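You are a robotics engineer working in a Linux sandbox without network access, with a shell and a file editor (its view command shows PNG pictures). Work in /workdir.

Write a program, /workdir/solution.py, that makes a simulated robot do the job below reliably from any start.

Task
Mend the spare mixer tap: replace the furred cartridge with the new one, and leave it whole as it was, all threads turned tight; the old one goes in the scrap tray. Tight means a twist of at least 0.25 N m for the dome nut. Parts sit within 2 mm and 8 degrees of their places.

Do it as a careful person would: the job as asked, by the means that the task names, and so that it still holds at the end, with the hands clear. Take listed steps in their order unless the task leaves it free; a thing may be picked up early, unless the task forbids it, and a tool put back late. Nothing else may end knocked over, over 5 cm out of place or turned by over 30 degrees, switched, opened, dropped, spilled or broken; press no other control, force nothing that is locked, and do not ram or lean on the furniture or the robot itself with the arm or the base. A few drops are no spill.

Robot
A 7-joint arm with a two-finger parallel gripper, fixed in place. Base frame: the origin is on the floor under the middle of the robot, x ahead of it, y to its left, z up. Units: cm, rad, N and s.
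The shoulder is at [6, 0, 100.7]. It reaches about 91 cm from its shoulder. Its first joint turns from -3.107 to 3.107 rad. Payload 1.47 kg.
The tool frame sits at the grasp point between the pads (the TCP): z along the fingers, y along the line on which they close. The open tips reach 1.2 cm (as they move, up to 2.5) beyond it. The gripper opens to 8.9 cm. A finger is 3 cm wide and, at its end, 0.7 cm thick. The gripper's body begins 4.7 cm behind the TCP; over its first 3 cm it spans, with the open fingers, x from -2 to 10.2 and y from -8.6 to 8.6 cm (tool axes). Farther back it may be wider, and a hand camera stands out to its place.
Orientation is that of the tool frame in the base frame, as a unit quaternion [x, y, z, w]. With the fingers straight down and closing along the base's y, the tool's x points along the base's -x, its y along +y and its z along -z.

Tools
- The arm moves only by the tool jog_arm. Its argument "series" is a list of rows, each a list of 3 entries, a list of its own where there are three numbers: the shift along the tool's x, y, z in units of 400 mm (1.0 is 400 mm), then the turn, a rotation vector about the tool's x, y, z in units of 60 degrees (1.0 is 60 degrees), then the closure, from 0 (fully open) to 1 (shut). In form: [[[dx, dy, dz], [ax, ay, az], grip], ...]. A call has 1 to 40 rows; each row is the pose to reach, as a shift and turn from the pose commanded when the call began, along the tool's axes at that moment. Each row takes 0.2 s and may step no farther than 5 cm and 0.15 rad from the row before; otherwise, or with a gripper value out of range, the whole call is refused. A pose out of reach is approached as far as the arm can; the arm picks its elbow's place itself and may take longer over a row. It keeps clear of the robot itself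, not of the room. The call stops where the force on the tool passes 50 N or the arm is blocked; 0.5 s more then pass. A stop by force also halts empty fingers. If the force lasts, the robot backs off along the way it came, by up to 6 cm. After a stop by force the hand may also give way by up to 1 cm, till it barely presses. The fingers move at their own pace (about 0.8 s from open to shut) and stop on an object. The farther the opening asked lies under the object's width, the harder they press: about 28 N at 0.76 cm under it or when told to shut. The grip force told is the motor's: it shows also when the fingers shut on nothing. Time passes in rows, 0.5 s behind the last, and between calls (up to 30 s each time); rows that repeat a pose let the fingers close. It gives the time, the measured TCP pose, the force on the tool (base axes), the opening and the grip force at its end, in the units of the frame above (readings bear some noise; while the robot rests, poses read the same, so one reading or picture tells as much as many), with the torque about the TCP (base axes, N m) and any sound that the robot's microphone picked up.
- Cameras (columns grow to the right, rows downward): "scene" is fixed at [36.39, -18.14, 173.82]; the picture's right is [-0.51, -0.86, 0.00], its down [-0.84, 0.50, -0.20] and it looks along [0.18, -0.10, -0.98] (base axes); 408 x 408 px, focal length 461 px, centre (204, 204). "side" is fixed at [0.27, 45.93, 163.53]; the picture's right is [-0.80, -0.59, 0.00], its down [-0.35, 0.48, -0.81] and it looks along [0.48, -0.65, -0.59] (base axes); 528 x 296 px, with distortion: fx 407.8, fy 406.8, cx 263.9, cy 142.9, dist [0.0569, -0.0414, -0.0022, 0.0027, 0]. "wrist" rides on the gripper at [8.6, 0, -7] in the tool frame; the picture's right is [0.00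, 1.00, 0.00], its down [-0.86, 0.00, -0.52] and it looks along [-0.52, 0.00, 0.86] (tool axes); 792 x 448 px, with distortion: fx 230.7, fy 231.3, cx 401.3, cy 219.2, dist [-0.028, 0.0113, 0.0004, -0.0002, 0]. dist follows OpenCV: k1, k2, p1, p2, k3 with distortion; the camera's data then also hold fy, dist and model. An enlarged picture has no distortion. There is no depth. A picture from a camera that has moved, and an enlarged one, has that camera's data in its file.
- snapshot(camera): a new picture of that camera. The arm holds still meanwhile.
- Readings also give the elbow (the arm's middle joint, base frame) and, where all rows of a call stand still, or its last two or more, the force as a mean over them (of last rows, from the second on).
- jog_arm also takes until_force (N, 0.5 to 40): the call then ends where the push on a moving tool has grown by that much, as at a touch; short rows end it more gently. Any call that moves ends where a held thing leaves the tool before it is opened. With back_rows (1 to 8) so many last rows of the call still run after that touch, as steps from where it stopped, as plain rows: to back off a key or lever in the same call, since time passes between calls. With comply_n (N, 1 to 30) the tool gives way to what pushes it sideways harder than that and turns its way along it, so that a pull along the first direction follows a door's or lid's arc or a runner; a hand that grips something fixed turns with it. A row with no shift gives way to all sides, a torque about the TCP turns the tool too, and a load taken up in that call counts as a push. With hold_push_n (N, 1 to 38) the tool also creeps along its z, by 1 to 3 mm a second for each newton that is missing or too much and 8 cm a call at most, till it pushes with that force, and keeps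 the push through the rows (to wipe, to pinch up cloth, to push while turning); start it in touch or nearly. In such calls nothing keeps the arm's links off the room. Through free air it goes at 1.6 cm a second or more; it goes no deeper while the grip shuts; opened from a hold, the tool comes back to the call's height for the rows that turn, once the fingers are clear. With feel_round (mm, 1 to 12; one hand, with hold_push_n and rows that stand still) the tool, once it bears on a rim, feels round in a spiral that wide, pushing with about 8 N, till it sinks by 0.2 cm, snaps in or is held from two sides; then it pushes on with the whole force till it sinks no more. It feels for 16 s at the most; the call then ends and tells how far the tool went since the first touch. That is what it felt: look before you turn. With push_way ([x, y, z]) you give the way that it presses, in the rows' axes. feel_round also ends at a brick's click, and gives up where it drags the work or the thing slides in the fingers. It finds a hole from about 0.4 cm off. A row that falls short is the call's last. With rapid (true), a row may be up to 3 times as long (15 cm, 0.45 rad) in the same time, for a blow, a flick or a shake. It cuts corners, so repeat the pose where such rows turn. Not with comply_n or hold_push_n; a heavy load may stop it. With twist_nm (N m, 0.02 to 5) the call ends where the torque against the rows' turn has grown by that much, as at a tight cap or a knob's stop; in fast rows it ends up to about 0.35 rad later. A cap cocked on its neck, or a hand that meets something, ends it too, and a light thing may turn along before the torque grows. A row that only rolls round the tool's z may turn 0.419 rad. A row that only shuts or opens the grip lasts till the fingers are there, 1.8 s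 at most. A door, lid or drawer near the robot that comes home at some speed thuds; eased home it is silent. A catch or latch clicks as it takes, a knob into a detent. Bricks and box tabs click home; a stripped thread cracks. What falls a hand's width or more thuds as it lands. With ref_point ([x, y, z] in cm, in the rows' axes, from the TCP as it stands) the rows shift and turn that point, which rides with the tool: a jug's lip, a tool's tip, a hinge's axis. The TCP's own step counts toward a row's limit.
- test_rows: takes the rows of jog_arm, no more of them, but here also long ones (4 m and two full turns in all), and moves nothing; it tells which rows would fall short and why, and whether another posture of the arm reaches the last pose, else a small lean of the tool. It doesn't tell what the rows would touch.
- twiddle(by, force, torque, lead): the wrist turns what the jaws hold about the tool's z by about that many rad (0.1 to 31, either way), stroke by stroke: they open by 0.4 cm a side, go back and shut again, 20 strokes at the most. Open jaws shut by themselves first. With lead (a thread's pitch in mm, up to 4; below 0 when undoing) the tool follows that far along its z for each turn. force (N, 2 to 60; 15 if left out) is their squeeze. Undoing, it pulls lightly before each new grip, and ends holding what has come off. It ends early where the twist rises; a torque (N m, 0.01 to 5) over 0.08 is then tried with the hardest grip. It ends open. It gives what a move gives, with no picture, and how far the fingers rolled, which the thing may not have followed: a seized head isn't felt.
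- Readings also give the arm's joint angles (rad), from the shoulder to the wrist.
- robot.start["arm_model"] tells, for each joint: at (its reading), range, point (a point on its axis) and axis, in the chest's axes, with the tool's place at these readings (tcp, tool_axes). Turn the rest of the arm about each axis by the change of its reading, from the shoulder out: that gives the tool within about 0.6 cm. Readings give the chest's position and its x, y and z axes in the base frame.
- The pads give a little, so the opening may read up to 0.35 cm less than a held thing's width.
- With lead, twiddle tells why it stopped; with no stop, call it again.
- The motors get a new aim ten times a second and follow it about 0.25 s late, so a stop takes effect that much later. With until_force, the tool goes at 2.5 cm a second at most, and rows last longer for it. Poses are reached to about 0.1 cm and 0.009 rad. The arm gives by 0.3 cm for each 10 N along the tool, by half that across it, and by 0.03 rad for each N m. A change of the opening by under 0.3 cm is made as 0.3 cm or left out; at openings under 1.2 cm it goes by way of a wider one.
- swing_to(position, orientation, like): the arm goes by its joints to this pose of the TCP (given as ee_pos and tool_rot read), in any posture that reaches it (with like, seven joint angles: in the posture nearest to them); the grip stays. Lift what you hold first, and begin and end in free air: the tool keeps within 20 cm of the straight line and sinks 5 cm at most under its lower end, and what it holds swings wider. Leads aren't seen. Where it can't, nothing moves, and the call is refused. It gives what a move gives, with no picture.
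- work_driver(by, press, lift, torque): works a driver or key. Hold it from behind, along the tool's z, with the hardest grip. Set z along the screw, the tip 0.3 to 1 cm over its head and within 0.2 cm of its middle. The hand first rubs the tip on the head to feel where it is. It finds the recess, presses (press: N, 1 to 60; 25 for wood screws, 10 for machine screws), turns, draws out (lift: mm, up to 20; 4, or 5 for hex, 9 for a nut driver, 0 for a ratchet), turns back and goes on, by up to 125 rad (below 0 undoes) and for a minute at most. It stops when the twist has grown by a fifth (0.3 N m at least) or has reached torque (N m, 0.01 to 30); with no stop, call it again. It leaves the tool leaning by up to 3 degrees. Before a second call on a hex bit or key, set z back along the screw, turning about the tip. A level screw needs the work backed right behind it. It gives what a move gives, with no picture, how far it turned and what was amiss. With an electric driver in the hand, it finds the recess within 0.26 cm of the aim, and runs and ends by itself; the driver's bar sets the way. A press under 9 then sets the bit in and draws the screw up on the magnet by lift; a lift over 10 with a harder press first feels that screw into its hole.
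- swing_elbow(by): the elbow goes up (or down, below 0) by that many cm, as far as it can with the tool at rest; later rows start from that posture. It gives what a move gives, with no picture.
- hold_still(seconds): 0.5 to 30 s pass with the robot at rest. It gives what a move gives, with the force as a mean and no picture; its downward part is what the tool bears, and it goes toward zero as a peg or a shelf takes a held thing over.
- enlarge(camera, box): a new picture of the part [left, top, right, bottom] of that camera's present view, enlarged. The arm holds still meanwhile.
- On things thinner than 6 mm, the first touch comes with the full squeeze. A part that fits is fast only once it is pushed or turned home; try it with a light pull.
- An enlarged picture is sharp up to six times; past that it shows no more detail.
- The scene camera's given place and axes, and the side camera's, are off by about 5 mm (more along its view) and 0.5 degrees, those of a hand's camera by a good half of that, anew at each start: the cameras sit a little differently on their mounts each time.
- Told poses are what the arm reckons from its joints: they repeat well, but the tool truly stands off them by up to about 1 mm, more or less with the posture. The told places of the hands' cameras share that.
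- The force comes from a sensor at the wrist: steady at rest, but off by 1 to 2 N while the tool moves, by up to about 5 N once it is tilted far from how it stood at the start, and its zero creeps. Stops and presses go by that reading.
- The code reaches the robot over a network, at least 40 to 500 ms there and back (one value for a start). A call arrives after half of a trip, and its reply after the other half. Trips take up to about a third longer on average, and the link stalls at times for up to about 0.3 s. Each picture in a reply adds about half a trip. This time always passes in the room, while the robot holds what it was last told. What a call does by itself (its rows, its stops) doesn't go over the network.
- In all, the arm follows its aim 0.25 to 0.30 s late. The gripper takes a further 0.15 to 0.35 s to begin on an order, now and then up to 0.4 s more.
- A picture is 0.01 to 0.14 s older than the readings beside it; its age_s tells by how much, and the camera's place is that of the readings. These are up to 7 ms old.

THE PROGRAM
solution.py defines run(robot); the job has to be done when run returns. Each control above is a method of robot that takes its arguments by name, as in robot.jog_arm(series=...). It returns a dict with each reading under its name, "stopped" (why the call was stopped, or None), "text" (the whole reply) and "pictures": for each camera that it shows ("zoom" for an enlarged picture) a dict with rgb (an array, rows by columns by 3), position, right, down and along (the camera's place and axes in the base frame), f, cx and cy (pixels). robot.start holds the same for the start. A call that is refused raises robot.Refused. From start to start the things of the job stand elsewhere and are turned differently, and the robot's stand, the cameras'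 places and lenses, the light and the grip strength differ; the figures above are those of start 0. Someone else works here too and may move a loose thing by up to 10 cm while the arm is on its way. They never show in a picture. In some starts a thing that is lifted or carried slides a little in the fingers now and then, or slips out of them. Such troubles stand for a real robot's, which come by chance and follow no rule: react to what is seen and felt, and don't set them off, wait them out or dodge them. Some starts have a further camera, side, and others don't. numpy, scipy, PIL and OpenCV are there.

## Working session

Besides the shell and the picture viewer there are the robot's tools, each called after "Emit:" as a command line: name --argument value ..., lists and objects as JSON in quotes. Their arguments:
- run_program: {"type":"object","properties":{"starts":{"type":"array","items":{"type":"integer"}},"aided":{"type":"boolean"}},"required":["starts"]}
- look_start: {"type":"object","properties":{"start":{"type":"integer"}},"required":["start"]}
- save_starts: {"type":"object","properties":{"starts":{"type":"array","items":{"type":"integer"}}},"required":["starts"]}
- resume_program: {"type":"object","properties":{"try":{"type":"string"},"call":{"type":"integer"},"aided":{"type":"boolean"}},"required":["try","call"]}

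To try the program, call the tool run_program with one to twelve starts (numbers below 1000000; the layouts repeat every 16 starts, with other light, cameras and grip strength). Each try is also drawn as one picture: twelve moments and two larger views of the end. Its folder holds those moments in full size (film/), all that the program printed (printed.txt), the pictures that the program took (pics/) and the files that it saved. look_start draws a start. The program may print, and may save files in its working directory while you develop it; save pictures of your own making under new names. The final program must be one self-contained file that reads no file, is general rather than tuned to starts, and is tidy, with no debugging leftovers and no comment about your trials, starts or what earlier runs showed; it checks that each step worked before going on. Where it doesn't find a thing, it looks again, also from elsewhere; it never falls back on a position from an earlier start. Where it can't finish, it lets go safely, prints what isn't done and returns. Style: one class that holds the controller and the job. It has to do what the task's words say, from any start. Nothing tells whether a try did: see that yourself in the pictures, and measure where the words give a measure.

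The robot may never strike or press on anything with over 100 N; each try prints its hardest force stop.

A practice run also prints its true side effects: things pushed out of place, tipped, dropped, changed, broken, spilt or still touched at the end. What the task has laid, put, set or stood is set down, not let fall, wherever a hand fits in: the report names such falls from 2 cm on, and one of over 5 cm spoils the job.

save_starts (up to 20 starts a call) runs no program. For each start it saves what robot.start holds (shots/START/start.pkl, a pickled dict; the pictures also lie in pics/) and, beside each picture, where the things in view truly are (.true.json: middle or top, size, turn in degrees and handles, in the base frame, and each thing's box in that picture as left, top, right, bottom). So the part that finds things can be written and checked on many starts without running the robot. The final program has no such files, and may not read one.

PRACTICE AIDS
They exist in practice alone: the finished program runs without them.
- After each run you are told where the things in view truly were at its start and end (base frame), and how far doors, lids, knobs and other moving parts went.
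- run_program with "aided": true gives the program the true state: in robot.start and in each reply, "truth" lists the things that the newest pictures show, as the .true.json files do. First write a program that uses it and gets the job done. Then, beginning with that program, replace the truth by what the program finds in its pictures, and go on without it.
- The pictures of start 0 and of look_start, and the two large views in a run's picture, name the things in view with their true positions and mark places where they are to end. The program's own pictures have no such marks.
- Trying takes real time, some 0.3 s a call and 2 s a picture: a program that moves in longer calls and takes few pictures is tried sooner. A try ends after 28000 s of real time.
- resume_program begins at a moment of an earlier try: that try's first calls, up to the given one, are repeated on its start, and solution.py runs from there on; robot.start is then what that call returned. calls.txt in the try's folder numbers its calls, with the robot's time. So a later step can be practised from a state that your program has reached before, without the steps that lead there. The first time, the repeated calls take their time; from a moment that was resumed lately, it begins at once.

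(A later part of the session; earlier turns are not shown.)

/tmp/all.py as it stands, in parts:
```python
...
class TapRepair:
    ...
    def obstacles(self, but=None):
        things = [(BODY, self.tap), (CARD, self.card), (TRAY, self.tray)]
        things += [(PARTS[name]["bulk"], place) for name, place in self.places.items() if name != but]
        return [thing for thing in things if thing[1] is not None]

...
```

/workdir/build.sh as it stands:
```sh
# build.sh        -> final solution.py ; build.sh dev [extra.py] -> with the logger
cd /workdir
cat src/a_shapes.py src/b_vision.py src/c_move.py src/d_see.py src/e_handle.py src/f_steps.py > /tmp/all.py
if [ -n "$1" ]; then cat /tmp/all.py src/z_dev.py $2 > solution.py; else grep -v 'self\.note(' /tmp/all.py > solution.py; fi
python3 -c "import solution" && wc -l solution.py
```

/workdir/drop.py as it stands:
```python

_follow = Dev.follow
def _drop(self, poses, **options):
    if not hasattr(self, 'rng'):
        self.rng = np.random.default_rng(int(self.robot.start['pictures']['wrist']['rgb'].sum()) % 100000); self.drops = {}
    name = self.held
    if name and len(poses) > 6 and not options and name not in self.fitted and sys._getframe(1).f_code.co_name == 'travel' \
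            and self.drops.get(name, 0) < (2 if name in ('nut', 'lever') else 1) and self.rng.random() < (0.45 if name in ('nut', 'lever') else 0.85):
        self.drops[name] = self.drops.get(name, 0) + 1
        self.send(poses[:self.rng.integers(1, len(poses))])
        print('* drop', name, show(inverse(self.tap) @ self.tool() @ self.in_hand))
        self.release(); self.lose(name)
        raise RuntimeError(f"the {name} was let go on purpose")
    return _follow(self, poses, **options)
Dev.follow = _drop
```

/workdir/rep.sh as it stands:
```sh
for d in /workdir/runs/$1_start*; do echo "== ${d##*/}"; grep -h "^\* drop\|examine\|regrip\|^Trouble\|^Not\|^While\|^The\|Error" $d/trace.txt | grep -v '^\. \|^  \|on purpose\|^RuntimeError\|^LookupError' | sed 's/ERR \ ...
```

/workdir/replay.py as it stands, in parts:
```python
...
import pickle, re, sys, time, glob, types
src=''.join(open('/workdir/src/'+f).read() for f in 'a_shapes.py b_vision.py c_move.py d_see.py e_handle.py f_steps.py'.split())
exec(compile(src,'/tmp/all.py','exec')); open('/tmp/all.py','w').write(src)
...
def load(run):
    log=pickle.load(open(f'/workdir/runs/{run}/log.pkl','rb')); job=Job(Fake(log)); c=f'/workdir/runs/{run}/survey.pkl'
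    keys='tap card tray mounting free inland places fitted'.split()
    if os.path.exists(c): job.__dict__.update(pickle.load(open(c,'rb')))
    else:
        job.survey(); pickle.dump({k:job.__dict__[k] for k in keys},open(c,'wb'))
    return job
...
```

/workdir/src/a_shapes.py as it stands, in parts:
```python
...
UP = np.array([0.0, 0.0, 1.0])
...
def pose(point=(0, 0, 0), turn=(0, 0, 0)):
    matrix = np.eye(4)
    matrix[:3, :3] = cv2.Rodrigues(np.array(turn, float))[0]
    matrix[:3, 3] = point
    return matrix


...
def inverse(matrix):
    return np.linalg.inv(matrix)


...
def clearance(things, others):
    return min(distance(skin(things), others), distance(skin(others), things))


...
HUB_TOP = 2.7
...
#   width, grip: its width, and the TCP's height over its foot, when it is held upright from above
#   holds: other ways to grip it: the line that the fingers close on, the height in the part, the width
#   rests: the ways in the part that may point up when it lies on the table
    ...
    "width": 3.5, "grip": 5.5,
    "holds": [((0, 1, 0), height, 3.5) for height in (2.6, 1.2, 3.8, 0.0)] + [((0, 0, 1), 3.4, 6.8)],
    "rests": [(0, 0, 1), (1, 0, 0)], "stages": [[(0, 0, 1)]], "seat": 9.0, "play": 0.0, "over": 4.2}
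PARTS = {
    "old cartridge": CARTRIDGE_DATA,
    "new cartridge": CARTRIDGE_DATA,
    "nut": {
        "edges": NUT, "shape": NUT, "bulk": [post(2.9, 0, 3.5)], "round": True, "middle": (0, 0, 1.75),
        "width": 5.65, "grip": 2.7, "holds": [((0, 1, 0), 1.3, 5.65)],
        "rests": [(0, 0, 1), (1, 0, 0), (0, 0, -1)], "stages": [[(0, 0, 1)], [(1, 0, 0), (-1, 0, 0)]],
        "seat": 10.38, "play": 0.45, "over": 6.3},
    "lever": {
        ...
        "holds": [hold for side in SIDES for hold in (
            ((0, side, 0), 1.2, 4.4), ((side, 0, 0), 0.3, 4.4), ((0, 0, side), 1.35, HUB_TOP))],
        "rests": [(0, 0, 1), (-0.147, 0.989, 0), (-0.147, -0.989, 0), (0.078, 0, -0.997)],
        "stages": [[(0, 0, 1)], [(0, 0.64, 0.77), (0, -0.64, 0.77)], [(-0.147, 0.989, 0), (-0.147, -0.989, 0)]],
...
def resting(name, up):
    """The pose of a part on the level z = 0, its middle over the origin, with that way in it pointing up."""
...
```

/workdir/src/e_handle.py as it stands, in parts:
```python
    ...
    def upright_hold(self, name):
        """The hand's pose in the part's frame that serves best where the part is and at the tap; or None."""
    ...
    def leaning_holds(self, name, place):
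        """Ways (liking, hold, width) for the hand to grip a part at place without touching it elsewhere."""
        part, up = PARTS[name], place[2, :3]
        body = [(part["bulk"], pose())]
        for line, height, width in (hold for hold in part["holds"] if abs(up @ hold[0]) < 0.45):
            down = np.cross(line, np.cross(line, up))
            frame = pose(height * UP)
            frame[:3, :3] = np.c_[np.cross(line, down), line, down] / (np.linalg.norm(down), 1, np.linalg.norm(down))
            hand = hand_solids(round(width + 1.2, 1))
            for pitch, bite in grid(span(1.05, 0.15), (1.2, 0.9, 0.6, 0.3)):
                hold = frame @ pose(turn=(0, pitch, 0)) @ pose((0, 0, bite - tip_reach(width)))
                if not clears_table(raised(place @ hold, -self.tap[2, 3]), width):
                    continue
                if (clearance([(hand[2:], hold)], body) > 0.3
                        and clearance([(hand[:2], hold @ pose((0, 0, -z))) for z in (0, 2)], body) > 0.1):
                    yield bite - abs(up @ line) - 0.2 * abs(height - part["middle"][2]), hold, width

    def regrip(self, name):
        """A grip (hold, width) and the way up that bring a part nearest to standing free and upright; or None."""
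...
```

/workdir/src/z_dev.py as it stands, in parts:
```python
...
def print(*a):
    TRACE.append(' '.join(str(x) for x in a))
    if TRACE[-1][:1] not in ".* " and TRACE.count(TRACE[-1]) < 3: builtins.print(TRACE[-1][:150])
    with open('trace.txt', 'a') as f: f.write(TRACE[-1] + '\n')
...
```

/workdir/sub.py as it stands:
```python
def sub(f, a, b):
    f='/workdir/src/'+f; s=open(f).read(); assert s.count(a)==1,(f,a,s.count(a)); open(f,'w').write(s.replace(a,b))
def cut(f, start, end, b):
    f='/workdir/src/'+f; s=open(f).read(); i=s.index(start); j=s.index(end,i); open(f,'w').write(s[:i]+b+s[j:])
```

```bash
cd /workdir && python3 - <<'E'
from sub import *
sub('a_shapes.py','''    "holds": [((0, 1, 0), height, 3.5) for height in (2.6, 1.2, 3.8, 0.0)] + [((0, 0, 1), 3.4, 6.8)],
''','''    "holds": [((0, 1, 0), (0, 0, z), 3.5) for z in (2.6, 1.2, 3.8, 0.0)] + [((0, 0, 1), (0, 0, 3.4), 6.8)],
''')
sub('a_shapes.py','''"grip": 2.7, "holds": [((0, 1, 0), 1.3, 5.65)],
''','''"grip": 2.7,
        "holds": [((0, 1, 0), (0, 0, z), 5.65) for z in (1.3, 2.1)] + [((0, 0, 1), (0, 0, 1.75), 3.5)],
''')
sub('a_shapes.py','''            ((0, side, 0), 1.2, 4.4), ((side, 0, 0), 0.3, 4.4), ((0, 0, side), 1.35, HUB_TOP))],
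''','''            ((0, side, 0), (0, 0, 1.2), 4.4), ((0, side, 0), (0, 0, 2.0), 4.4), ((side, 0, 0), (0, 0, 0.3), 4.4),
            ((0, 0, side), (0, 0, 1.35), HUB_TOP), ((0, side, 0), (4.6, 0, 2.4), 1.6))],
''')
sub('a_shapes.py','''the line that the fingers close on, the height in the part, the width''','''the line that the fingers close on, a point on it, the width''')
sub('e_handle.py','''        for line, height, width in (hold for hold in part["holds"] if abs(up @ hold[0]) < 0.45):
''','''        for rank, (line, point, width) in enumerate(part["holds"]):
            if abs(up @ line) > 0.45:
                continue
''')
sub('e_handle.py','''frame = pose(height * UP)''','''frame = pose(point)''')
sub('e_handle.py','''yield bite - abs(up @ line) - 0.2 * abs(height - part["middle"][2]), hold, width''','''yield bite - abs(up @ line) - 0.4 * np.linalg.norm(np.subtract(point, part["holds"][0][1])), hold, width''')
sub('e_handle.py','''        for rank, (line, point, width) in enumerate(part["holds"]):
            if abs(up @ line) > 0.45:
                continue
''','''        for line, point, width in (hold for hold in part["holds"] if abs(up @ hold[0]) < 0.45):
''')
E
cat > t7.py <<'E'
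from replay import *
from multiprocessing import Pool
def one(a):
    name,up,seed=a; rng=np.random.default_rng(seed)
    job=load(['015_start2','015_start4','015_start13','015_start14'][seed%4]); job.fitted=[]; job.places={}
    job.state=job.robot.log[0][2]
    while True:
        place=job.tap@pose((rng.uniform(-13,16),rng.uniform(-12,12),0),rng.uniform(0,6.28)*UP)@resting(name,up)
        c=clearance([(PARTS[name]['bulk'],place)],job.obstacles())
        if -0.2<c<1.5: break
    job.places[name]=place
    if up[2]==1 and job.upright_hold(name) is not None: return name,up,'U',None
    g=job.regrip(name)
    if g is None: return name,up,'-',np.round((inverse(job.tap)@place)[:2,3]).tolist()
    same=np.dot(g[2],job.places[name][2,:3])>0.98
    return name,up,'s' if same else 'P',g[1]
jobs=[(n,up,s) for n in ('old cartridge','nut','lever') for up in PARTS[n]['rests'] for s in range(16)]
with Pool(os.cpu_count()) as p: R=p.map(one,jobs,1)
for k in range(0,len(R),16):
    r=R[k:k+16]; print(r[0][0],r[0][1],''.join(x[2] for x in r),[x[3] for x in r if x[2]=='-'],[x[3] for x in r if x[2] in 'sP'])
E
nproc; time python3 t7.py
```

```text
2
old cartridge (0, 0, 1) UsUU--sUUUUUUssU [[14.0, 0.0], [16.0, 4.0]] [3.5, 3.5, 3.5, 3.5]
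old cartridge (1, 0, 0) P-sPsPsssss-sPPP [[8.0, -3.0], [7.0, 4.0]] [3.5, 3.5, 3.5, 3.5, 3.5, 3.5, 3.5, 6.8, 3.5, 6.8, 3.5, 3.5, 3.5, 3.5]
nut (0, 0, 1) UsUUU-UUUsUUUUss [[16.0, 4.0]] [5.65, 5.65, 5.65, 5.65]
nut (1, 0, 0) sssP---ssPssPPPs [[16.0, 0.0], [16.0, 5.0], [10.0, -3.0]] [3.5, 3.5, 3.5, 5.65, 3.5, 5.65, 3.5, 3.5, 5.65, 5.65, 5.65, 5.65, 5.65]
nut (0, 0, -1) PPPPP-PPPPsPPPPP [[16.0, 4.0]] [5.65, 5.65, 5.65, 5.65, 5.65, 5.65, 5.65, 5.65, 5.65, 5.65, 5.65, 5.65, 5.65, 5.65, 5.65]
lever (0, 0, 1) U-sUsUUssss-sU-U [[13.0, -2.0], [12.0, 4.0], [14.0, 4.0]] [4.4, 4.4, 4.4, 4.4, 1.6, 4.4, 4.4]
lever (-0.147, 0.989, 0) PPPPPPPPPs--P--P [[15.0, -5.0], [9.0, 3.0], [17.0, 2.0], [11.0, 4.0]] [2.7, 2.7, 2.7, 2.7, 2.7, 2.7, 2.7, 2.7, 2.7, 4.4, 2.7, 2.7]
lever (-0.147, -0.989, 0) -PPPPsPPP-s-PPPP [[11.0, -9.0], [13.0, -3.0], [8.0, 0.0]] [2.7, 2.7, 2.7, 2.7, 4.4, 2.7, 2.7, 2.7, 4.4, 2.7, 2.7, 2.7, 2.7]
lever (0.078, 0, -0.997) s-Ps-sssPPs-ss-s [[9.0, -3.0], [16.0, -0.0], [11.0, 4.0], [10.0, 3.0]] [4.4, 4.4, 1.6, 4.4, 4.4, 1.6, 4.4, 4.4, 4.4, 4.4, 4.4, 4.4]
real	7m50.233s
user	15m22.341s
sys	0m2.092s
```

```bash
cd /workdir && sh build.sh dev drop.py
```

```text
1604 solution.py
```

Emit:
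run_program --starts '[2,4,13,15]' --aided true

```text
start 2: the program ran to its end; ended at 988 s after 466 calls; force stops 0; side effects: mixer nut on the floor; picture: runs/016_start2/film.png
truly, at the start (base frame, cm): new cartridge middle [55.0, 34.4, 77.4], turned -158.0 degrees; dome nut middle [43.8, 38.9, 86.1], turned -45.0 degrees; tap lever middle [46.5, 36.3, 89.9], turned -45.0 degrees; mixer scrap top [52.3, 16.3, 74.4], turned -45.0 degrees
truly, at the end (base frame, cm): new cartridge middle [55.0, 34.4, 77.4], turned -158.0 degrees; dome nut middle [-2.7, 139.5, 2.9], turned 96.0 degrees; tap lever middle [37.4, 47.4, 75.8], turned 32.0 degrees; furred cartridge middle [43.7, 38.8, 86.4], turned -45.0 degrees; mixer scrap top [52.3, 16.3, 74.4], turned -45.0 degrees; scrap tray middle [52.3, 16.3, 75.2], turned -45.0 degrees; leaflet middle [69.2, 51.9, 87.3], turned -29.0 degrees
truly, parts that move: green gift box right inner wall turns from 90 (shut) to 0 (open) degrees: 0 at the start, 0 to 0 on the way, 0 at the end; green gift box right wall top turns from 90 (shut) to 0 (open) degrees: 0 at the start, 0 to 0 on the way, 0 at the end; green gift box right outer wall turns from 90 (shut) to 0 (open) degrees: -0 at the start, -0 to -0 on the way, -0 at the end; green gift box right front ear turns from 90 (shut) to 0 (open) degrees: -0 at the start, -0 to -0 on the way, -0 at the end; green gift box right lid wing turns from 90 (shut) to 0 (open) degrees: 0 at the start, 0 to 0 on the way, 0 at the end; green gift box front wall turns from 90 (shut) to 0 (open) degrees: 0 at the start, 0 to 0 on the way, 0 at the end
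Trouble: the lever was let go on purpose.
Trouble: the nut was let go on purpose.
Trouble: the nut was not found.
Trouble: the nut was not found.
Not done: taking the nut off, scrapping the furred cartridge, fitting the new cartridge, screwing the nut on tight, pressing the lever home.
cpu 453

start 4: the program ran to its end; ended at 1279 s after 657 calls; force stops 0; side effects: none; picture: runs/016_start4/film.png
truly, at the start (base frame, cm): new cartridge middle [56.8, -15.3, 77.4], turned -9.0 degrees; dome nut middle [68.5, -23.5, 86.1], turned -90.0 degrees; tap lever middle [68.5, -27.2, 89.9], turned -90.0 degrees; mixer scrap top [58.5, -45.5, 74.4], turned -90.0 degrees
truly, at the end (base frame, cm): new cartridge middle [68.3, -23.5, 86.4], turned -91.0 degrees; dome nut middle [68.5, -23.5, 86.1], turned 34.0 degrees; tap lever middle [68.5, -27.2, 89.9], turned -90.0 degrees; furred cartridge middle [58.3, -45.3, 77.8], turned -164.0 degrees; mixer scrap top [58.5, -45.5, 74.4], turned -90.0 degrees; leaflet middle [86.4, -23.3, 87.3], turned -97.0 degrees; scrap tray middle [58.5, -45.5, 75.2], turned -90.0 degrees
truly, parts that move: green gift box right inner wall turns from 90 (shut) to 0 (open) degrees: 0 at the start, 0 to 0 on the way, 0 at the end; green gift box right wall top turns from 90 (shut) to 0 (open) degrees: 0 at the start, 0 to 0 on the way, 0 at the end
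Trouble: the lever was let go on purpose.
Trouble: the old cartridge was let go on purpose.
Trouble: the new cartridge was let go on purpose.
Trouble: the new cartridge slipped out of the fingers.
Trouble: the nut is not where it was.
Trouble: the lever was let go on purpose.
The tap is mended.
cpu 311

start 13: the program ran to its end; ended at 1480 s after 744 calls; force stops 0; side effects: mixer worn was dropped, not set down; mixer cartridge was dropped, not set down; mixer nut was dropped, not set down; picture: runs/016_start13/film.png
truly, at the start (base frame, cm): new cartridge middle [64.9, -1.4, 77.4], turned 9.0 degrees; dome nut middle [63.5, -13.5, 86.1], turned -90.0 degrees; tap lever middle [63.5, -17.2, 89.9], turned -90.0 degrees; mixer scrap top [53.5, -35.5, 74.4], turned -90.0 degrees
truly, at the end (base frame, cm): new cartridge middle [63.3, -13.5, 86.4], turned -89.0 degrees; dome nut middle [63.5, -13.5, 86.1], turned -36.0 degrees; tap lever middle [63.5, -17.2, 89.9], turned -90.0 degrees; furred cartridge middle [53.7, -35.4, 77.8], turned 124.0 degrees; mixer scrap top [53.5, -35.5, 74.4], turned -90.0 degrees; leaflet middle [89.8, -3.8, 87.3], turned -76.0 degrees; scrap tray middle [53.5, -35.5, 75.2], turned -90.0 degrees
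truly, parts that move: green gift box right inner wall turns from 90 (shut) to 0 (open) degrees: 0 at the start, 0 to 0 on the way, 0 at the end; green gift box right wall top turns from 90 (shut) to 0 (open) degrees: 0 at the start, 0 to 0 on the way, 0 at the end
Trouble: the nut was let go on purpose.
Trouble: the old cartridge was let go on purpose.
Trouble: the new cartridge slipped out of the fingers.
Trouble: the new cartridge was let go on purpose.
Trouble: the nut was let go on purpose.
Trouble: the lever is not where it was.
Trouble: the lever was let go on purpose.
The tap is mended.
cpu 408

start 15: the program ran to its end; ended at 6605 s after 3576 calls; force stops 0; side effects: none; picture: runs/016_start15/film.png
truly, at the start (base frame, cm): new cartridge middle [77.4, -5.7, 77.4], turned 161.0 degrees; dome nut middle [68.5, -13.5, 86.1], turned -90.0 degrees; tap lever middle [68.5, -17.2, 89.9], turned -90.0 degrees; mixer scrap top [58.5, -35.5, 74.4], turned -90.0 degrees
truly, at the end (base frame, cm): new cartridge middle [67.0, 10.4, 75.9], turned -113.0 degrees; dome nut middle [56.6, -13.6, 75.8], turned 41.0 degrees; tap lever middle [70.2, 0.6, 75.8], turned 0.0 degrees; furred cartridge middle [58.3, -35.4, 77.8], turned -144.0 degrees; mixer scrap top [58.5, -35.5, 74.4], turned -90.0 degrees; candle tin middle [69.5, 34.5, 75.1], turned -90.0 degrees; green gift box right inner wall middle [65.0, 44.0, 74.1], turned to 0.0 degrees (shut 90.0, open 0.0)
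truly, parts that move: green gift box right inner wall turns from 90 (shut) to 0 (open) degrees: 0 at the start, 0 to 0 on the way, 0 at the end; green gift box right wall top turns from 90 (shut) to 0 (open) degrees: 0 at the start, 0 to 0 on the way, 0 at the end; green gift box right outer wall turns from 90 (shut) to 0 (open) degrees: -0 at the start, -0 to -0 on the way, -0 at the end; green gift box right back ear turns from 90 (shut) to 0 (open) degrees: 0 at the start, 0 to 0 on the way, 0 at the end; green gift box right front ear turns from 90 (shut) to 0 (open) degrees: -0 at the start, -0 to -0 on the way, -0 at the end
Trouble: the old cartridge was let go on purpose.
Trouble: the new cartridge was let go on purpose.
Trouble: the arm does not rise.
Trouble: the new cartridge does not come to stand.
Trouble: the new cartridge does not come to stand.
Not done: fitting the new cartridge, screwing the nut on tight, pressing the lever home.
cpu 1257
```

```bash
cd /workdir && sh build.sh && sh rep.sh 016 > /tmp/r.txt; grep -n "^==" /tmp/r.txt; sed -n '/start13/,/start15/p' /tmp/r.txt | cut -c1-150; sed -n '/start15/,/start2/p' /tmp/r.txt | head -24 | cut -c1-170
```

```text
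1504 solution.py
1:== 016_start13
28:== 016_start15
189:== 016_start2
214:== 016_start4
== 016_start13
* drop nut <[-0.06, 5.54, 16.11] yaw -57.4 tilt 0.3>
* 104 examine nut 0.29 0.0 -9.39 <[63.42, -13.43, 83.58] yaw -4.7 tilt 3.8> [63.47, -13.43, 84.38] E[-8.87, 0.29, 9.33] truetilt 176
* 131 examine nut 0.59 0.0 0.06 <[72.55, -13.77, 77.45] yaw -8.2 tilt 179.9> [72.22, -13.48, 74.0] E[0.14, -0.08, -0.3] truetilt 176
* drop old cartridge <[5.02, -2.24, 13.32] yaw -6.9 tilt 0.5>
* 165 examine old cartridge 0.17 0.0 -9.58 <[63.32, -12.73, 84.57] yaw 118.8 tilt 38.2> [63.47, -13.43, 83.0] E[1.1, -1.04, 0.84] truetilt 0
* 192 examine old cartridge 0.5 0.0 0.07 <[54.24, -26.04, 75.75] yaw -7.2 tilt 90.9> [51.56, -25.81, 74.0] E[-12.45, -12.26, -10.71] truetilt 0
* 197 regrip old cartridge <[54.24, -26.04, 75.75] yaw 172.8 tilt 90.9> <[48.81, -25.35, 77.01] yaw 172.8 tilt 128.4> 3.5 [0 0 1]
Trouble: the new cartridge slipped out of the fingers.
* 292 examine new cartridge 0.53 0.54 0.04 <[64.72, -0.92, 73.97] yaw 1.9 tilt 0.2> [64.34, -1.71, 74.0] E[-0.17, 0.33, -0.03] truetilt 0
* drop new cartridge <[-5.03, 0.39, 13.4] yaw 38.3 tilt 0.2>
* 330 examine new cartridge 0.19 0.0 -9.66 <[63.28, -12.69, 84.67] yaw 118.4 tilt 39.2> [63.47, -13.43, 83.0] E[-0.55, -13.15, 9.91] truetilt 0
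* 357 examine new cartridge 0.53 0.86 0.09 <[60.49, -5.5, 75.74] yaw -69.0 tilt 91.1> [59.71, -3.57, 74.0] E[-5.77, -0.98, -1.72] truetilt 0
* 357 regrip new cartridge <[60.49, -5.5, 75.74] yaw -69.0 tilt 91.1> <[59.31, -2.45, 77.07] yaw -69.0 tilt 154.2> 3.5 [0 0 1]
* 379 regrip new cartridge <[63.64, 4.49, 74.0] yaw 155.0 tilt 0.0> <[63.64, 4.49, 77.83] yaw 155.0 tilt 180.0> 3.5 [0 0 1]
* 430 regrip nut <[72.55, -13.77, 77.45] yaw -151.3 tilt 179.9> <[72.54, -13.78, 77.4] yaw -151.3 tilt 180.0> 5.65 [-0.0, 0.0, -1.0]
* 479 examine nut 0.54 0.0 0.04 <[65.63, 2.52, 77.47] yaw 4.2 tilt 179.8> [65.56, 2.56, 74.0] E[0.02, 0.12, 0.02] truetilt 180
* 479 regrip nut <[65.63, 2.52, 77.47] yaw 158.9 tilt 179.8> <[64.85, 2.82, 76.64] yaw 158.9 tilt 119.8> 5.65 [-1 0 0]
* drop nut <[-16.3, 2.41, 7.16] yaw -108.4 tilt 172.4>
* 524 examine nut 0.43 0.0 -0.01 <[58.77, 4.84, 76.82] yaw 164.1 tilt 90.0> [60.21, 4.23, 74.01] E[-0.05, 0.06, -0.08] truetilt 90
* 524 regrip nut <[58.77, 4.84, 76.82] yaw 164.1 tilt 90.0> <[61.4, 3.82, 77.82] yaw 164.1 tilt 142.9> 5.65 [0 0 1]
Trouble: the lever is not where it was.
* 635 examine lever 0.58 0.01 0.02 <[53.05, -13.01, 73.99] yaw -176.5 tilt 0.4> [51.49, -13.42, 74.0] E[-0.04, 0.05, -0.01] truetilt 0
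* 635 regrip lever <[53.05, -13.01, 73.99] yaw -176.5 tilt 0.0> <[48.46, -13.3, 77.69] yaw -176.5 tilt 180.0> 1.6 [0 0 1]
* drop lever <[-15.33, 3.9, 3.05] yaw -81.3 tilt 0.6>
* 699 examine lever 0.62 0.02 0.03 <[68.23, 2.12, 73.98] yaw -165.7 tilt 0.2> [65.52, 1.3, 74.0] E[-0.05, 0.1, -0.02] truetilt 0
The tap is mended.
== 016_start15
== 016_start15
* drop old cartridge <[0.6, -0.25, 13.25] yaw -7.6 tilt 0.8>
* 127 examine old cartridge 0.5 0.0 -10.9 <[67.16, -14.56, 86.57] yaw -130.2 tilt 73.9> [68.49, -13.45, 83.02] E[-0.0, 0.1, -0.06] truetilt 73
* 132 regrip old cartridge <[67.16, -14.56, 86.57] yaw -133.4 tilt 73.9> <[69.13, -12.48, 88.46] yaw -133.4 tilt 162.8> 3.5 [0 0 1]
* drop new cartridge <[-4.12, 4.85, 10.35] yaw -58.8 tilt 0.1>
* 223 examine new cartridge 0.54 0.86 0.11 <[75.62, -12.0, 75.7] yaw 139.3 tilt 90.6> [76.99, -13.04, 74.02] E[0.09, 0.19, -0.28] truetilt 90
* 223 regrip new cartridge <[75.62, -12.0, 75.7] yaw 139.1 tilt 90.6> <[78.32, -14.34, 77.18] yaw 139.1 tilt 171.4> 3.5 [1.0, -0.0, -0.01]
Trouble: the arm does not rise.
* 273 examine new cartridge 0.53 0.86 0.03 <[77.49, -11.29, 75.78] yaw -176.0 tilt 90.5> [79.37, -10.97, 74.02] E[-0.03, 0.19, -0.15] truetilt 90
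* 273 regrip new cartridge <[77.49, -11.29, 75.78] yaw -176.0 tilt 90.5> <[79.9, -11.13, 76.97] yaw -176.0 tilt 171.4> 3.5 [1.0, 0.0, -0.01]
* 318 examine new cartridge 0.54 0.85 0.07 <[61.55, 8.27, 75.75] yaw -175.7 tilt 90.7> [63.54, 8.29, 74.02] E[-0.08, 0.17, -0.19] truetilt 90
* 318 regrip new cartridge <[61.55, 8.27, 75.75] yaw -175.7 tilt 90.7> <[64.14, 8.47, 76.95] yaw -175.7 tilt 180.0> 3.5 [1.0, 0.0, -0.01]
* 364 examine new cartridge 0.54 0.86 0.06 <[61.42, 8.7, 75.76] yaw -175.7 tilt 90.7> [63.39, 8.68, 74.02] E[-0.0, 0.1, -0.18] truetilt 90
* 364 regrip new cartridge <[61.42, 8.7, 75.76] yaw -175.7 tilt 90.7> <[64.01, 8.9, 76.97] yaw -175.7 tilt 180.0> 3.5 [1.0, -0.0, -0.01]
* 409 examine new cartridge 0.54 0.86 0.06 <[61.64, 8.28, 75.76] yaw -176.4 tilt 90.6> [63.61, 8.25, 74.02] E[0.02, 0.15, -0.17] truetilt 90
* 409 regrip new cartridge <[61.64, 8.28, 75.76] yaw -176.4 tilt 90.6> <[64.23, 8.44, 76.97] yaw -176.4 tilt 180.0> 3.5 [1.0, -0.0, -0.01]
* 454 examine new cartridge 0.53 0.85 0.12 <[61.58, 8.39, 75.7] yaw -177.1 tilt 90.6> [63.56, 8.36, 74.02] E[-0.03, 0.11, -0.24] truetilt 90
* 454 regrip new cartridge <[61.58, 8.39, 75.7] yaw -177.1 tilt 90.6> <[64.18, 8.52, 76.9] yaw -177.1 tilt 180.0> 3.5 [1.0, -0.0, -0.01]
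* 500 examine new cartridge 0.54 0.85 0.11 <[61.5, 8.39, 75.72] yaw -177.7 tilt 90.8> [63.48, 8.31, 74.02] E[-0.01, 0.18, -0.23] truetilt 90
* 500 regrip new cartridge <[61.5, 8.39, 75.72] yaw -177.7 tilt 90.8> <[64.1, 8.49, 76.92] yaw -177.7 tilt 180.0> 3.5 [1.0, -0.0, -0.01]
* 546 examine new cartridge 0.53 0.85 0.12 <[61.49, 8.51, 75.69] yaw -178.9 tilt 90.5> [63.44, 8.41, 74.02] E[-0.02, 0.13, -0.24] truetilt 90
* 546 regrip new cartridge <[61.49, 8.51, 75.69] yaw -178.9 tilt 90.5> <[64.09, 8.56, 76.9] yaw -178.9 tilt 180.0> 3.5 [1.0, 0.0, -0.01]
* 593 examine new cartridge 0.54 0.85 0.11 <[61.46, 8.46, 75.71] yaw -179.2 tilt 90.7> [63.43, 8.33, 74.02] E[-0.04, 0.16, -0.23] truetilt 90
* 593 regrip new cartridge <[61.46, 8.46, 75.71] yaw -179.2 tilt 90.7> <[64.06, 8.5, 76.91] yaw -179.2 tilt 180.0> 3.5 [1.0, 0.0, -0.01]
```

```bash
cd /workdir && sed -n '214,$p' /tmp/r.txt | cut -c1-130; sed -n 189,193p /tmp/r.txt | cut -c1-130; grep -h "set_down" runs/016_start13/trace.txt | tr '\n' ';'; ls runs/016_start13 | grep -v '^v\|^state\|^busy'; tail -3 runs/016_start13/printed.txt | cut -c1-300
```

```text
== 016_start4
* drop lever <[-4.58, -0.73, 16.52] yaw 29.2 tilt 0.2>
* 62 examine lever 0.17 0.0 -15.79 <[68.15, -29.57, 90.61] yaw 100.3 tilt 20.9> [68.35, -25.51, 88.13] E[-7.47, -25.88, 18.3] true
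* 89 examine lever 0.61 0.0 0.16 <[74.36, -4.62, 76.74] yaw -101.9 tilt 174.8> [75.56, -3.51, 74.04] E[-0.05, 0.04, -0.02] truetil
* drop old cartridge <[2.95, -1.32, 13.24] yaw -39.1 tilt 1.1>
* 170 examine old cartridge 0.17 0.0 -8.63 <[67.73, -21.62, 84.32] yaw 111.9 tilt 75.3> [68.38, -23.51, 83.03] E[13.88, 11.93, 7.7
* 197 examine old cartridge 0.52 0.0 0.1 <[55.3, -36.45, 73.95] yaw 1.2 tilt 0.4> [54.76, -36.37, 74.03] E[0.0, -0.12, -0.05] true
* drop new cartridge <[-0.13, 0.0, 13.75] yaw 0.2 tilt 0.2>
* 258 examine new cartridge 0.56 0.48 -9.52 <[68.38, -23.49, 83.66] yaw 176.2 tilt 3.8> [68.38, -23.51, 83.03] E[0.07, 0.21, -0.05
Trouble: the new cartridge slipped out of the fingers.
* 332 examine new cartridge 0.53 0.45 0.04 <[60.0, -24.41, 73.99] yaw 6.0 tilt 0.1> [59.32, -24.97, 74.03] E[0.02, -0.16, -0.01] t
Trouble: the nut is not where it was.
* 392 examine nut 0.53 0.0 0.07 <[57.94, -12.23, 73.98] yaw 5.4 tilt 0.3> [57.58, -12.23, 74.04] E[-0.15, 0.07, -0.07] truetilt 0
* 468 regrip lever <[74.36, -4.62, 76.74] yaw -101.9 tilt 174.8> <[74.39, -4.52, 76.69] yaw 78.1 tilt 179.9> 4.4 [0.09, -0.0, -1.0
* drop lever <[-14.27, 2.47, 5.9] yaw 20.8 tilt 175.1>
* 514 examine lever 0.61 0.0 0.14 <[70.49, -9.11, 76.76] yaw -69.0 tilt 174.7> [69.76, -6.82, 74.04] E[-0.1, -0.02, -0.0] truetilt
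* 514 regrip lever <[70.49, -9.11, 76.76] yaw -69.0 tilt 174.7> <[69.6, -9.56, 77.89] yaw 20.9 tilt 145.3> 4.4 [-0.15 -0.99 0]
* 562 examine lever 0.54 0.0 0.1 <[67.14, -8.88, 76.15] yaw -115.9 tilt 89.8> [64.24, -9.75, 74.04] E[-0.14, -0.01, 0.0] truetilt 
* 562 regrip lever <[67.14, -8.88, 76.15] yaw -115.9 tilt 89.8> <[66.29, -9.97, 78.31] yaw 155.7 tilt 171.4> 2.7 [0 -0.64 0.77]
* 610 examine lever 0.59 0.01 0.04 <[67.07, -8.22, 74.01] yaw 162.3 tilt 0.3> [64.69, -7.62, 74.04] E[-0.06, 0.0, 0.01] truetilt 0
The tap is mended.
== 016_start2
* drop lever <[-10.99, -1.6, 6.7] yaw 69.9 tilt 0.3>
* 72 examine lever 0.55 0.02 0.03 <[34.22, 45.4, 74.01] yaw 32.2 tilt 0.8> [37.39, 46.36, 74.01] E[-0.03, -0.05, -0.0] truetilt 0
* drop nut <[-0.01, -5.61, 16.15] yaw -57.6 tilt 0.4>
* 127 examine nut 0.27 0.0 -10.28 <[43.86, 38.82, 84.31] yaw 0.0 tilt 0.3> [43.87, 38.83, 84.39] E[46.55, -100.67, 83.16] truetilt
. 44 _drop<travel<set_down t70.4 p[51.5, -11.33, 79.71] h89.4 tl0 F[0.09, 0.29, -0.95] Tz0.0 w4.38 f27.6 q7 1.32  ;. 46 _drop<set_down<park t72.7 p[51.5, -11.28, 79.17] h88.9 tl2 F[-0.1, 0.4, -0.7] Tz0.01 w4.38 f27.5 q7 1.38  ;. 47 _drop<set_down<park t75.8 p[51.5, -11.28, 76.66] h88.9 tl2 F[0.2, 0.4, 0.6] Tz0.02 w4.38 f27.5 q7 1.38 stopped in row 13: the force on the tool changed by as much as was ask ;* 47 set_down True -0.04;. 48 grip<release<set_down t77.2 p[51.5, -11.28, 76.66] h88.9 tl2 F[0.13, 0.34, 0.37] Tz0.01 w5.6 f0.1 q7 1.38  ;. 49 _drop<set_down<park t79.4 p[51.53, -11.12, 81.72] h88.9 tl2 F[-0.2, 0.2, 0.1] Tz0.0 w5.6 f0.0 q7 1.38  ;. 88 _drop<travel<set_down t164.5 p[69.03, -13.48, 92.78] h-41.7 tl0 F[0.2, 0.2, -0.6] Tz0.01 w5.71 f27.8 q7 -2.42  ;. 149 _drop<travel<set_down t294.6 p[61.22, -18.48, 92.84] h22.7 tl0 F[-0.2, 0.1, 0.0] Tz0.0 w3.46 f27.4 q7 2.40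  ;. 214 _drop<travel<set_down t433.1 p[55.81, -0.08, 82.35] h-97.2 tl39 F[-0.17, 0.22, 0.02] Tz0.06 w3.46 f27.6 q7 -0.76  ;. 216 _drop<set_down<park t435.8 p[55.8, -0.05, 81.77] h-97.2 tl39 F[-0.2, 0.2, 0.1] Tz0.04 w3.46 f27.7 q7 -0.76  ;. 217 _drop<set_down<park t438.9 p[55.86, -0.04, 79.4] h-97.2 tl39 F[-0.1, -0.1, 0.9] Tz0.05 w3.46 f28.2 q7 -0.73 stopped in row 13: the force on the tool changed by as much as was ask ;* 217 set_down True 0.01;. 218 grip<release<set_down t440.5 p[55.78, -0.1, 79.41] h-97.2 tl39 F[-0.31, 0.02, 0.74] Tz0.06 w4.65 f0.1 q7 -0.73  ;. 219 _drop<set_down<park t442.7 p[56.19, 3.01, 83.35] h-97.2 tl39 F[-0.1, 0.1, 0.4] Tz0.03 w4.65 f0.1 q7 -0.76  ;. 232 _drop<travel<set_down t473.4 p[53.54, -35.37, 82.83] h3.6 tl0 F[-0.11, 0.01, 0.08] Tz0.02 w3.43 f28.1 q7 2.09  ;. 234 _drop<set_down<scrap t475.6 p[53.45, -35.44, 82.36] h3.6 tl0 F[-0.2, 0.2, 0.2] Tz0.0 w3.43 f27.6 q7 2.09  ;. 235 _drop<set_down<scrap t478.8 p[53.45, -35.5, 79.91] h3.6 tl0 F[0.0, 0.0, 1.4] Tz0.01 w3.43 f28.1 q7 2.07 stopped in row 13: the force on the tool changed by as much as was ask ;* 235 set_down True -0.06;. 236 grip<release<set_down t480.2 p[53.45, -35.5, 79.91] h3.6 tl0 F[-0.02, 0.19, 0.87] Tz0.0 w4.65 f0.1 q7 2.07  ;. 237 _drop<set_down<scrap t482.4 p[53.41, -35.48, 84.95] h3.6 tl0 F[0.1, 0.2, 0.5] Tz0.01 w4.65 f0.1 q7 2.11  ;. 373 _drop<travel<set_down t738.6 p[62.4, 5.17, 80.29] h155.5 tl65 F[0.1, 0.64, 0.06] Tz-0.07 w3.46 f27.7 q7 -1.50  ;. 375 _drop<set_down<park t740.8 p[62.3, 5.1, 79.82] h155.5 tl65 F[-0.1, 0.6, 0.1] Tz-0.04 w3.46 f28.3 q7 -1.40  ;. 376 _drop<set_down<park t744.0 p[62.34, 5.05, 77.2] h155.5 tl65 F[0.1, 1.0, 1.1] Tz-0.07 w3.46 f27.7 q7 -0.94 stopped in row 13: the force on the tool changed by as much as was ask ;* 376 set_down True -0.05;. 377 grip<release<set_down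 t745.4 p[62.34, 5.04, 77.2] h155.5 tl65 F[0.02, 0.66, 0.87] Tz-0.05 w4.65 f0.0 q7 -0.94  ;. 378 _drop<set_down<park t747.6 p[58.2, 6.98, 79.29] h155.5 tl65 F[-0.1, 0.2, 0.6] Tz0.02 w4.65 f0.0 q7 -0.94  ;. 396 _drop<travel<set_down t783.9 p[63.61, 4.55, 80.84] h157.6 tl1 F[0.22, 0.33, 0.33] Tz0.0 w3.46 f27.7 q7 0.46  ;. 398 _drop<set_down<park t785.8 p[63.64, 4.57, 80.37] h158.1 tl1 F[0.4, 0.4, 0.2] Tz0.01 w3.46 f28.2 q7 0.46  ;. 399 _drop<set_down<park t788.9 p[63.7, 4.58, 77.78] h158.1 tl1 F[0.3, 0.2, 1.3] Tz0.02 w3.46 f27.8 q7 0.45 stopped in row 13: the force on the tool changed by as much as was ask ;* 399 set_down True -0.14;. 400 grip<release<set_down t790.3 p[63.7, 4.58, 77.78] h158.1 tl1 F[0.19, 0.2, 0.94] Tz0.01 w4.65 f0.0 q7 0.45  ;. 401 _drop<set_down<park t792.5 p[63.7, 4.5, 82.84] h158.0 tl1 F[0.2, 0.3, 0.7] Tz0.01 w4.69 f0.1 q7 0.45  ;. 448 _drop<travel<set_down t886.4 p[65.56, 2.4, 80.54] h-151.3 tl1 F[0.07, 0.44, -0.46] Tz0.0 w5.63 f26.2 q7 -0.43  ;. 450 _drop<set_down<park t888.9 p[65.49, 2.45, 80.07] h-151.3 tl1 F[0.1, 0.4, 0.0] Tz0.0 w5.63 f27.1 q7 -0.43  ;. 451 _drop<set_down<park t892.1 p[65.59, 2.43, 77.54] h-151.3 tl1 F[0.2, 0.3, 0.7] Tz0.0 w5.63 f26.7 q7 -0.43 stopped in row 13: the force on the tool changed by as much as was ask ;* 451 set_down True 0.05;. 452 grip<release<set_down t893.5 p[65.59, 2.43, 77.54] h-151.3 tl1 F[0.08, 0.26, 0.69] Tz0.0 w6.89 f0.1 q7 -0.43  ;. 453 _drop<set_down<park t895.7 p[65.46, 2.4, 82.52] h-151.3 tl1 F[0.2, 0.3, 0.5] Tz-0.01 w6.89 f0.0 q7 -0.43  ;. 495 _drop<travel<set_down t978.5 p[65.01, 3.12, 80.41] h161.5 tl52 F[-0.2, 0.9, -0.4] Tz-0.09 w5.71 f27.6 q7 2.82  ;. 540 _drop<travel<set_down t1067.0 p[62.55, 4.85, 79.81] h164.7 tl55 F[-0.14, 0.93, -0.42] Tz-0.07 w5.6 f27.9 q7 0.76  ;. 542 _drop<set_down<park t1069.6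 p[62.55, 4.85, 79.18] h164.8 tl55 F[-0.2, 0.8, -0.3] Tz-0.06 w5.6 f28.3 q7 0.77  ;. 543 _drop<set_down<park t1072.7 p[62.63, 4.84, 76.77] h164.8 tl55 F[-0.4, 0.8, 1.0] Tz-0.04 w5.6 f27.6 q7 0.79 stopped in row 13: the force on the tool changed by as much as was ask ;* 543 set_down True 0.03;. 544 grip<release<set_down t1074.1 p[62.55, 4.79, 76.8] h164.8 tl55 F[-0.31, 0.91, 0.64] Tz-0.07 w6.75 f0.0 q7 0.79  ;. 545 _drop<set_down<park t1076.3 p[58.53, 5.92, 79.65] h164.4 tl55 F[-0.2, 0.8, 0.5] Tz-0.07 w6.75 f0.0 q7 0.74  ;. 650 _drop<travel<set_down t1316.6 p[62.96, 2.28, 80.54] h-176.2 tl0 F[0.58, 0.75, -0.45] Tz0.01 w1.61 f27.9 q7 -0.07  ;. 652 _drop<set_down<park t1318.7 p[63.05, 2.19, 80.13] h-176.2 tl0 F[0.5, 0.9, -0.6] Tz0.0 w1.61 f28.0 q7 -0.08  ;. 653 _drop<set_down<park t1321.8 p[63.06, 2.23, 77.68] h-176.2 tl0 F[0.6, 1.0, 0.6] Tz-0.01 w1.61 f28.2 q7 -0.08 stopped in row 13: the force on the tool changed by as much as was ask ;* 653 set_down True -0.01;. 654 grip<release<set_down t1323.2 p[63.07, 2.22, 77.68] h-176.2 tl0 F[0.41, 0.9, 0.56] Tz0.01 w2.8 f0.0 q7 -0.09  ;. 655 _drop<set_down<park t1325.4 p[63.03, 2.24, 82.71] h-176.2 tl0 F[0.5, 1.2, 0.4] Tz0.0 w2.8 f0.0 q7 -0.07  ;bare.png
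calls.txt
film
film.png
log.pkl
pics
printed.txt
solution.py
trace.txt
Trouble: the lever was let go on purpose.
The tap is mended.
cpu 408
```

```bash
cd /workdir && grep -H "regrip" runs/01[234]_start*/trace.txt | grep -v ':\. ' | cut -c1-190; ls runs/014_start9 | head -20; cat runs/014_start9/printed.txt | cut -c1-200
```

```text
runs/012_start1/trace.txt:* 310 regrip lever <[49.33, -15.41, 76.74] yaw -98.4 tilt 175.0> <[50.29, -15.66, 77.87] yaw 171.6 tilt 145.3> 4.4 [-0.15 0.99 0]
runs/012_start1/trace.txt:* 354 regrip lever <[50.67, -16.28, 76.12] yaw -4.0 tilt 89.1> <[52.02, -16.19, 78.3] yaw 79.9 tilt 171.4> 2.7 [0 0.64 0.77]
runs/012_start3/trace.txt:    hold, width, up = self.regrip(name)
runs/012_start3/trace.txt:  File "solution.py", line 1134, in regrip
runs/012_start3/trace.txt:    hold, width, up = self.regrip(name)
runs/012_start3/trace.txt:  File "solution.py", line 1134, in regrip
runs/012_start6/trace.txt:* 184 regrip nut <[74.92, -6.27, 73.96] yaw -119.9 tilt 0.0> <[75.02, -6.1, 76.5] yaw -119.9 tilt 171.4> 5.65 [0 0 1]
runs/012_start6/trace.txt:* 190 regrip nut <[74.92, -6.27, 73.96] yaw -119.9 tilt 0.0> <[75.02, -6.1, 76.5] yaw -119.9 tilt 171.4> 5.65 [0 0 1]
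runs/012_start6/trace.txt:* 195 regrip nut <[74.92, -6.27, 73.96] yaw -119.9 tilt 0.0> <[75.02, -6.1, 76.5] yaw -119.9 tilt 171.4> 5.65 [0 0 1]
runs/012_start6/trace.txt:* 200 regrip nut <[74.92, -6.27, 73.96] yaw -119.9 tilt 0.0> <[75.02, -6.1, 76.5] yaw -119.9 tilt 171.4> 5.65 [0 0 1]
runs/012_start6/trace.txt:* 205 regrip nut <[74.92, -6.27, 73.96] yaw -119.9 tilt 0.0> <[75.02, -6.1, 76.5] yaw -119.9 tilt 171.4> 5.65 [0 0 1]
runs/012_start6/trace.txt:* 210 regrip nut <[74.92, -6.27, 73.96] yaw -119.9 tilt 0.0> <[75.02, -6.1, 76.5] yaw -119.9 tilt 171.4> 5.65 [0 0 1]
runs/012_start6/trace.txt:* 215 regrip nut <[74.92, -6.27, 73.96] yaw -119.9 tilt 0.0> <[75.02, -6.1, 76.5] yaw -119.9 tilt 171.4> 5.65 [0 0 1]
runs/012_start6/trace.txt:* 220 regrip nut <[74.92, -6.27, 73.96] yaw -119.9 tilt 0.0> <[75.02, -6.1, 76.5] yaw -119.9 tilt 171.4> 5.65 [0 0 1]
runs/012_start6/trace.txt:* 225 regrip nut <[74.92, -6.27, 73.96] yaw -119.9 tilt 0.0> <[75.02, -6.1, 76.5] yaw -119.9 tilt 171.4> 5.65 [0 0 1]
runs/012_start7/trace.txt:* 248 regrip lever <[48.33, -18.96, 76.74] yaw 151.2 tilt 174.9> <[48.71, -18.05, 77.87] yaw -118.8 tilt 145.3> 4.4 [-0.15 -0.99 0]
runs/012_start7/trace.txt:* 291 regrip lever <[49.16, -19.56, 76.95] yaw 150.2 tilt 165.9> <[48.43, -20.26, 78.06] yaw 59.6 tilt 143.2> 4.4 [-0.15 0.99 0]
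runs/012_start7/trace.txt:* 336 regrip lever <[53.23, -7.35, 76.11] yaw -25.8 tilt 89.3> <[54.54, -7.75, 78.29] yaw 59.1 tilt 171.4> 2.7 [0 0.64 0.77]
runs/012_start7/trace.txt:* 412 regrip lever <[54.92, -10.55, 73.97] yaw 35.2 tilt 0.0> <[54.19, -11.06, 77.01] yaw -144.8 tilt 154.2> 4.4 [0 0 1]
runs/013_start1/trace.txt:* 159 regrip old cartridge <[38.83, -31.7, 75.78] yaw -90.1 tilt 91.1> <[38.83, -28.44, 77.11] yaw -90.1 tilt 154.2> 3.5 [0 0 1]
runs/013_start7/trace.txt:* 144 regrip old cartridge <[60.17, -33.7, 73.92] yaw -153.9 tilt 0.0> <[59.3, -34.13, 77.29] yaw -153.9 tilt 128.4> 3.5 [0 0 1]
calls.txt
film
film.png
pics
printed.txt
solution.py
Trouble: the nut slipped out of the fingers.
The tap is mended.
```

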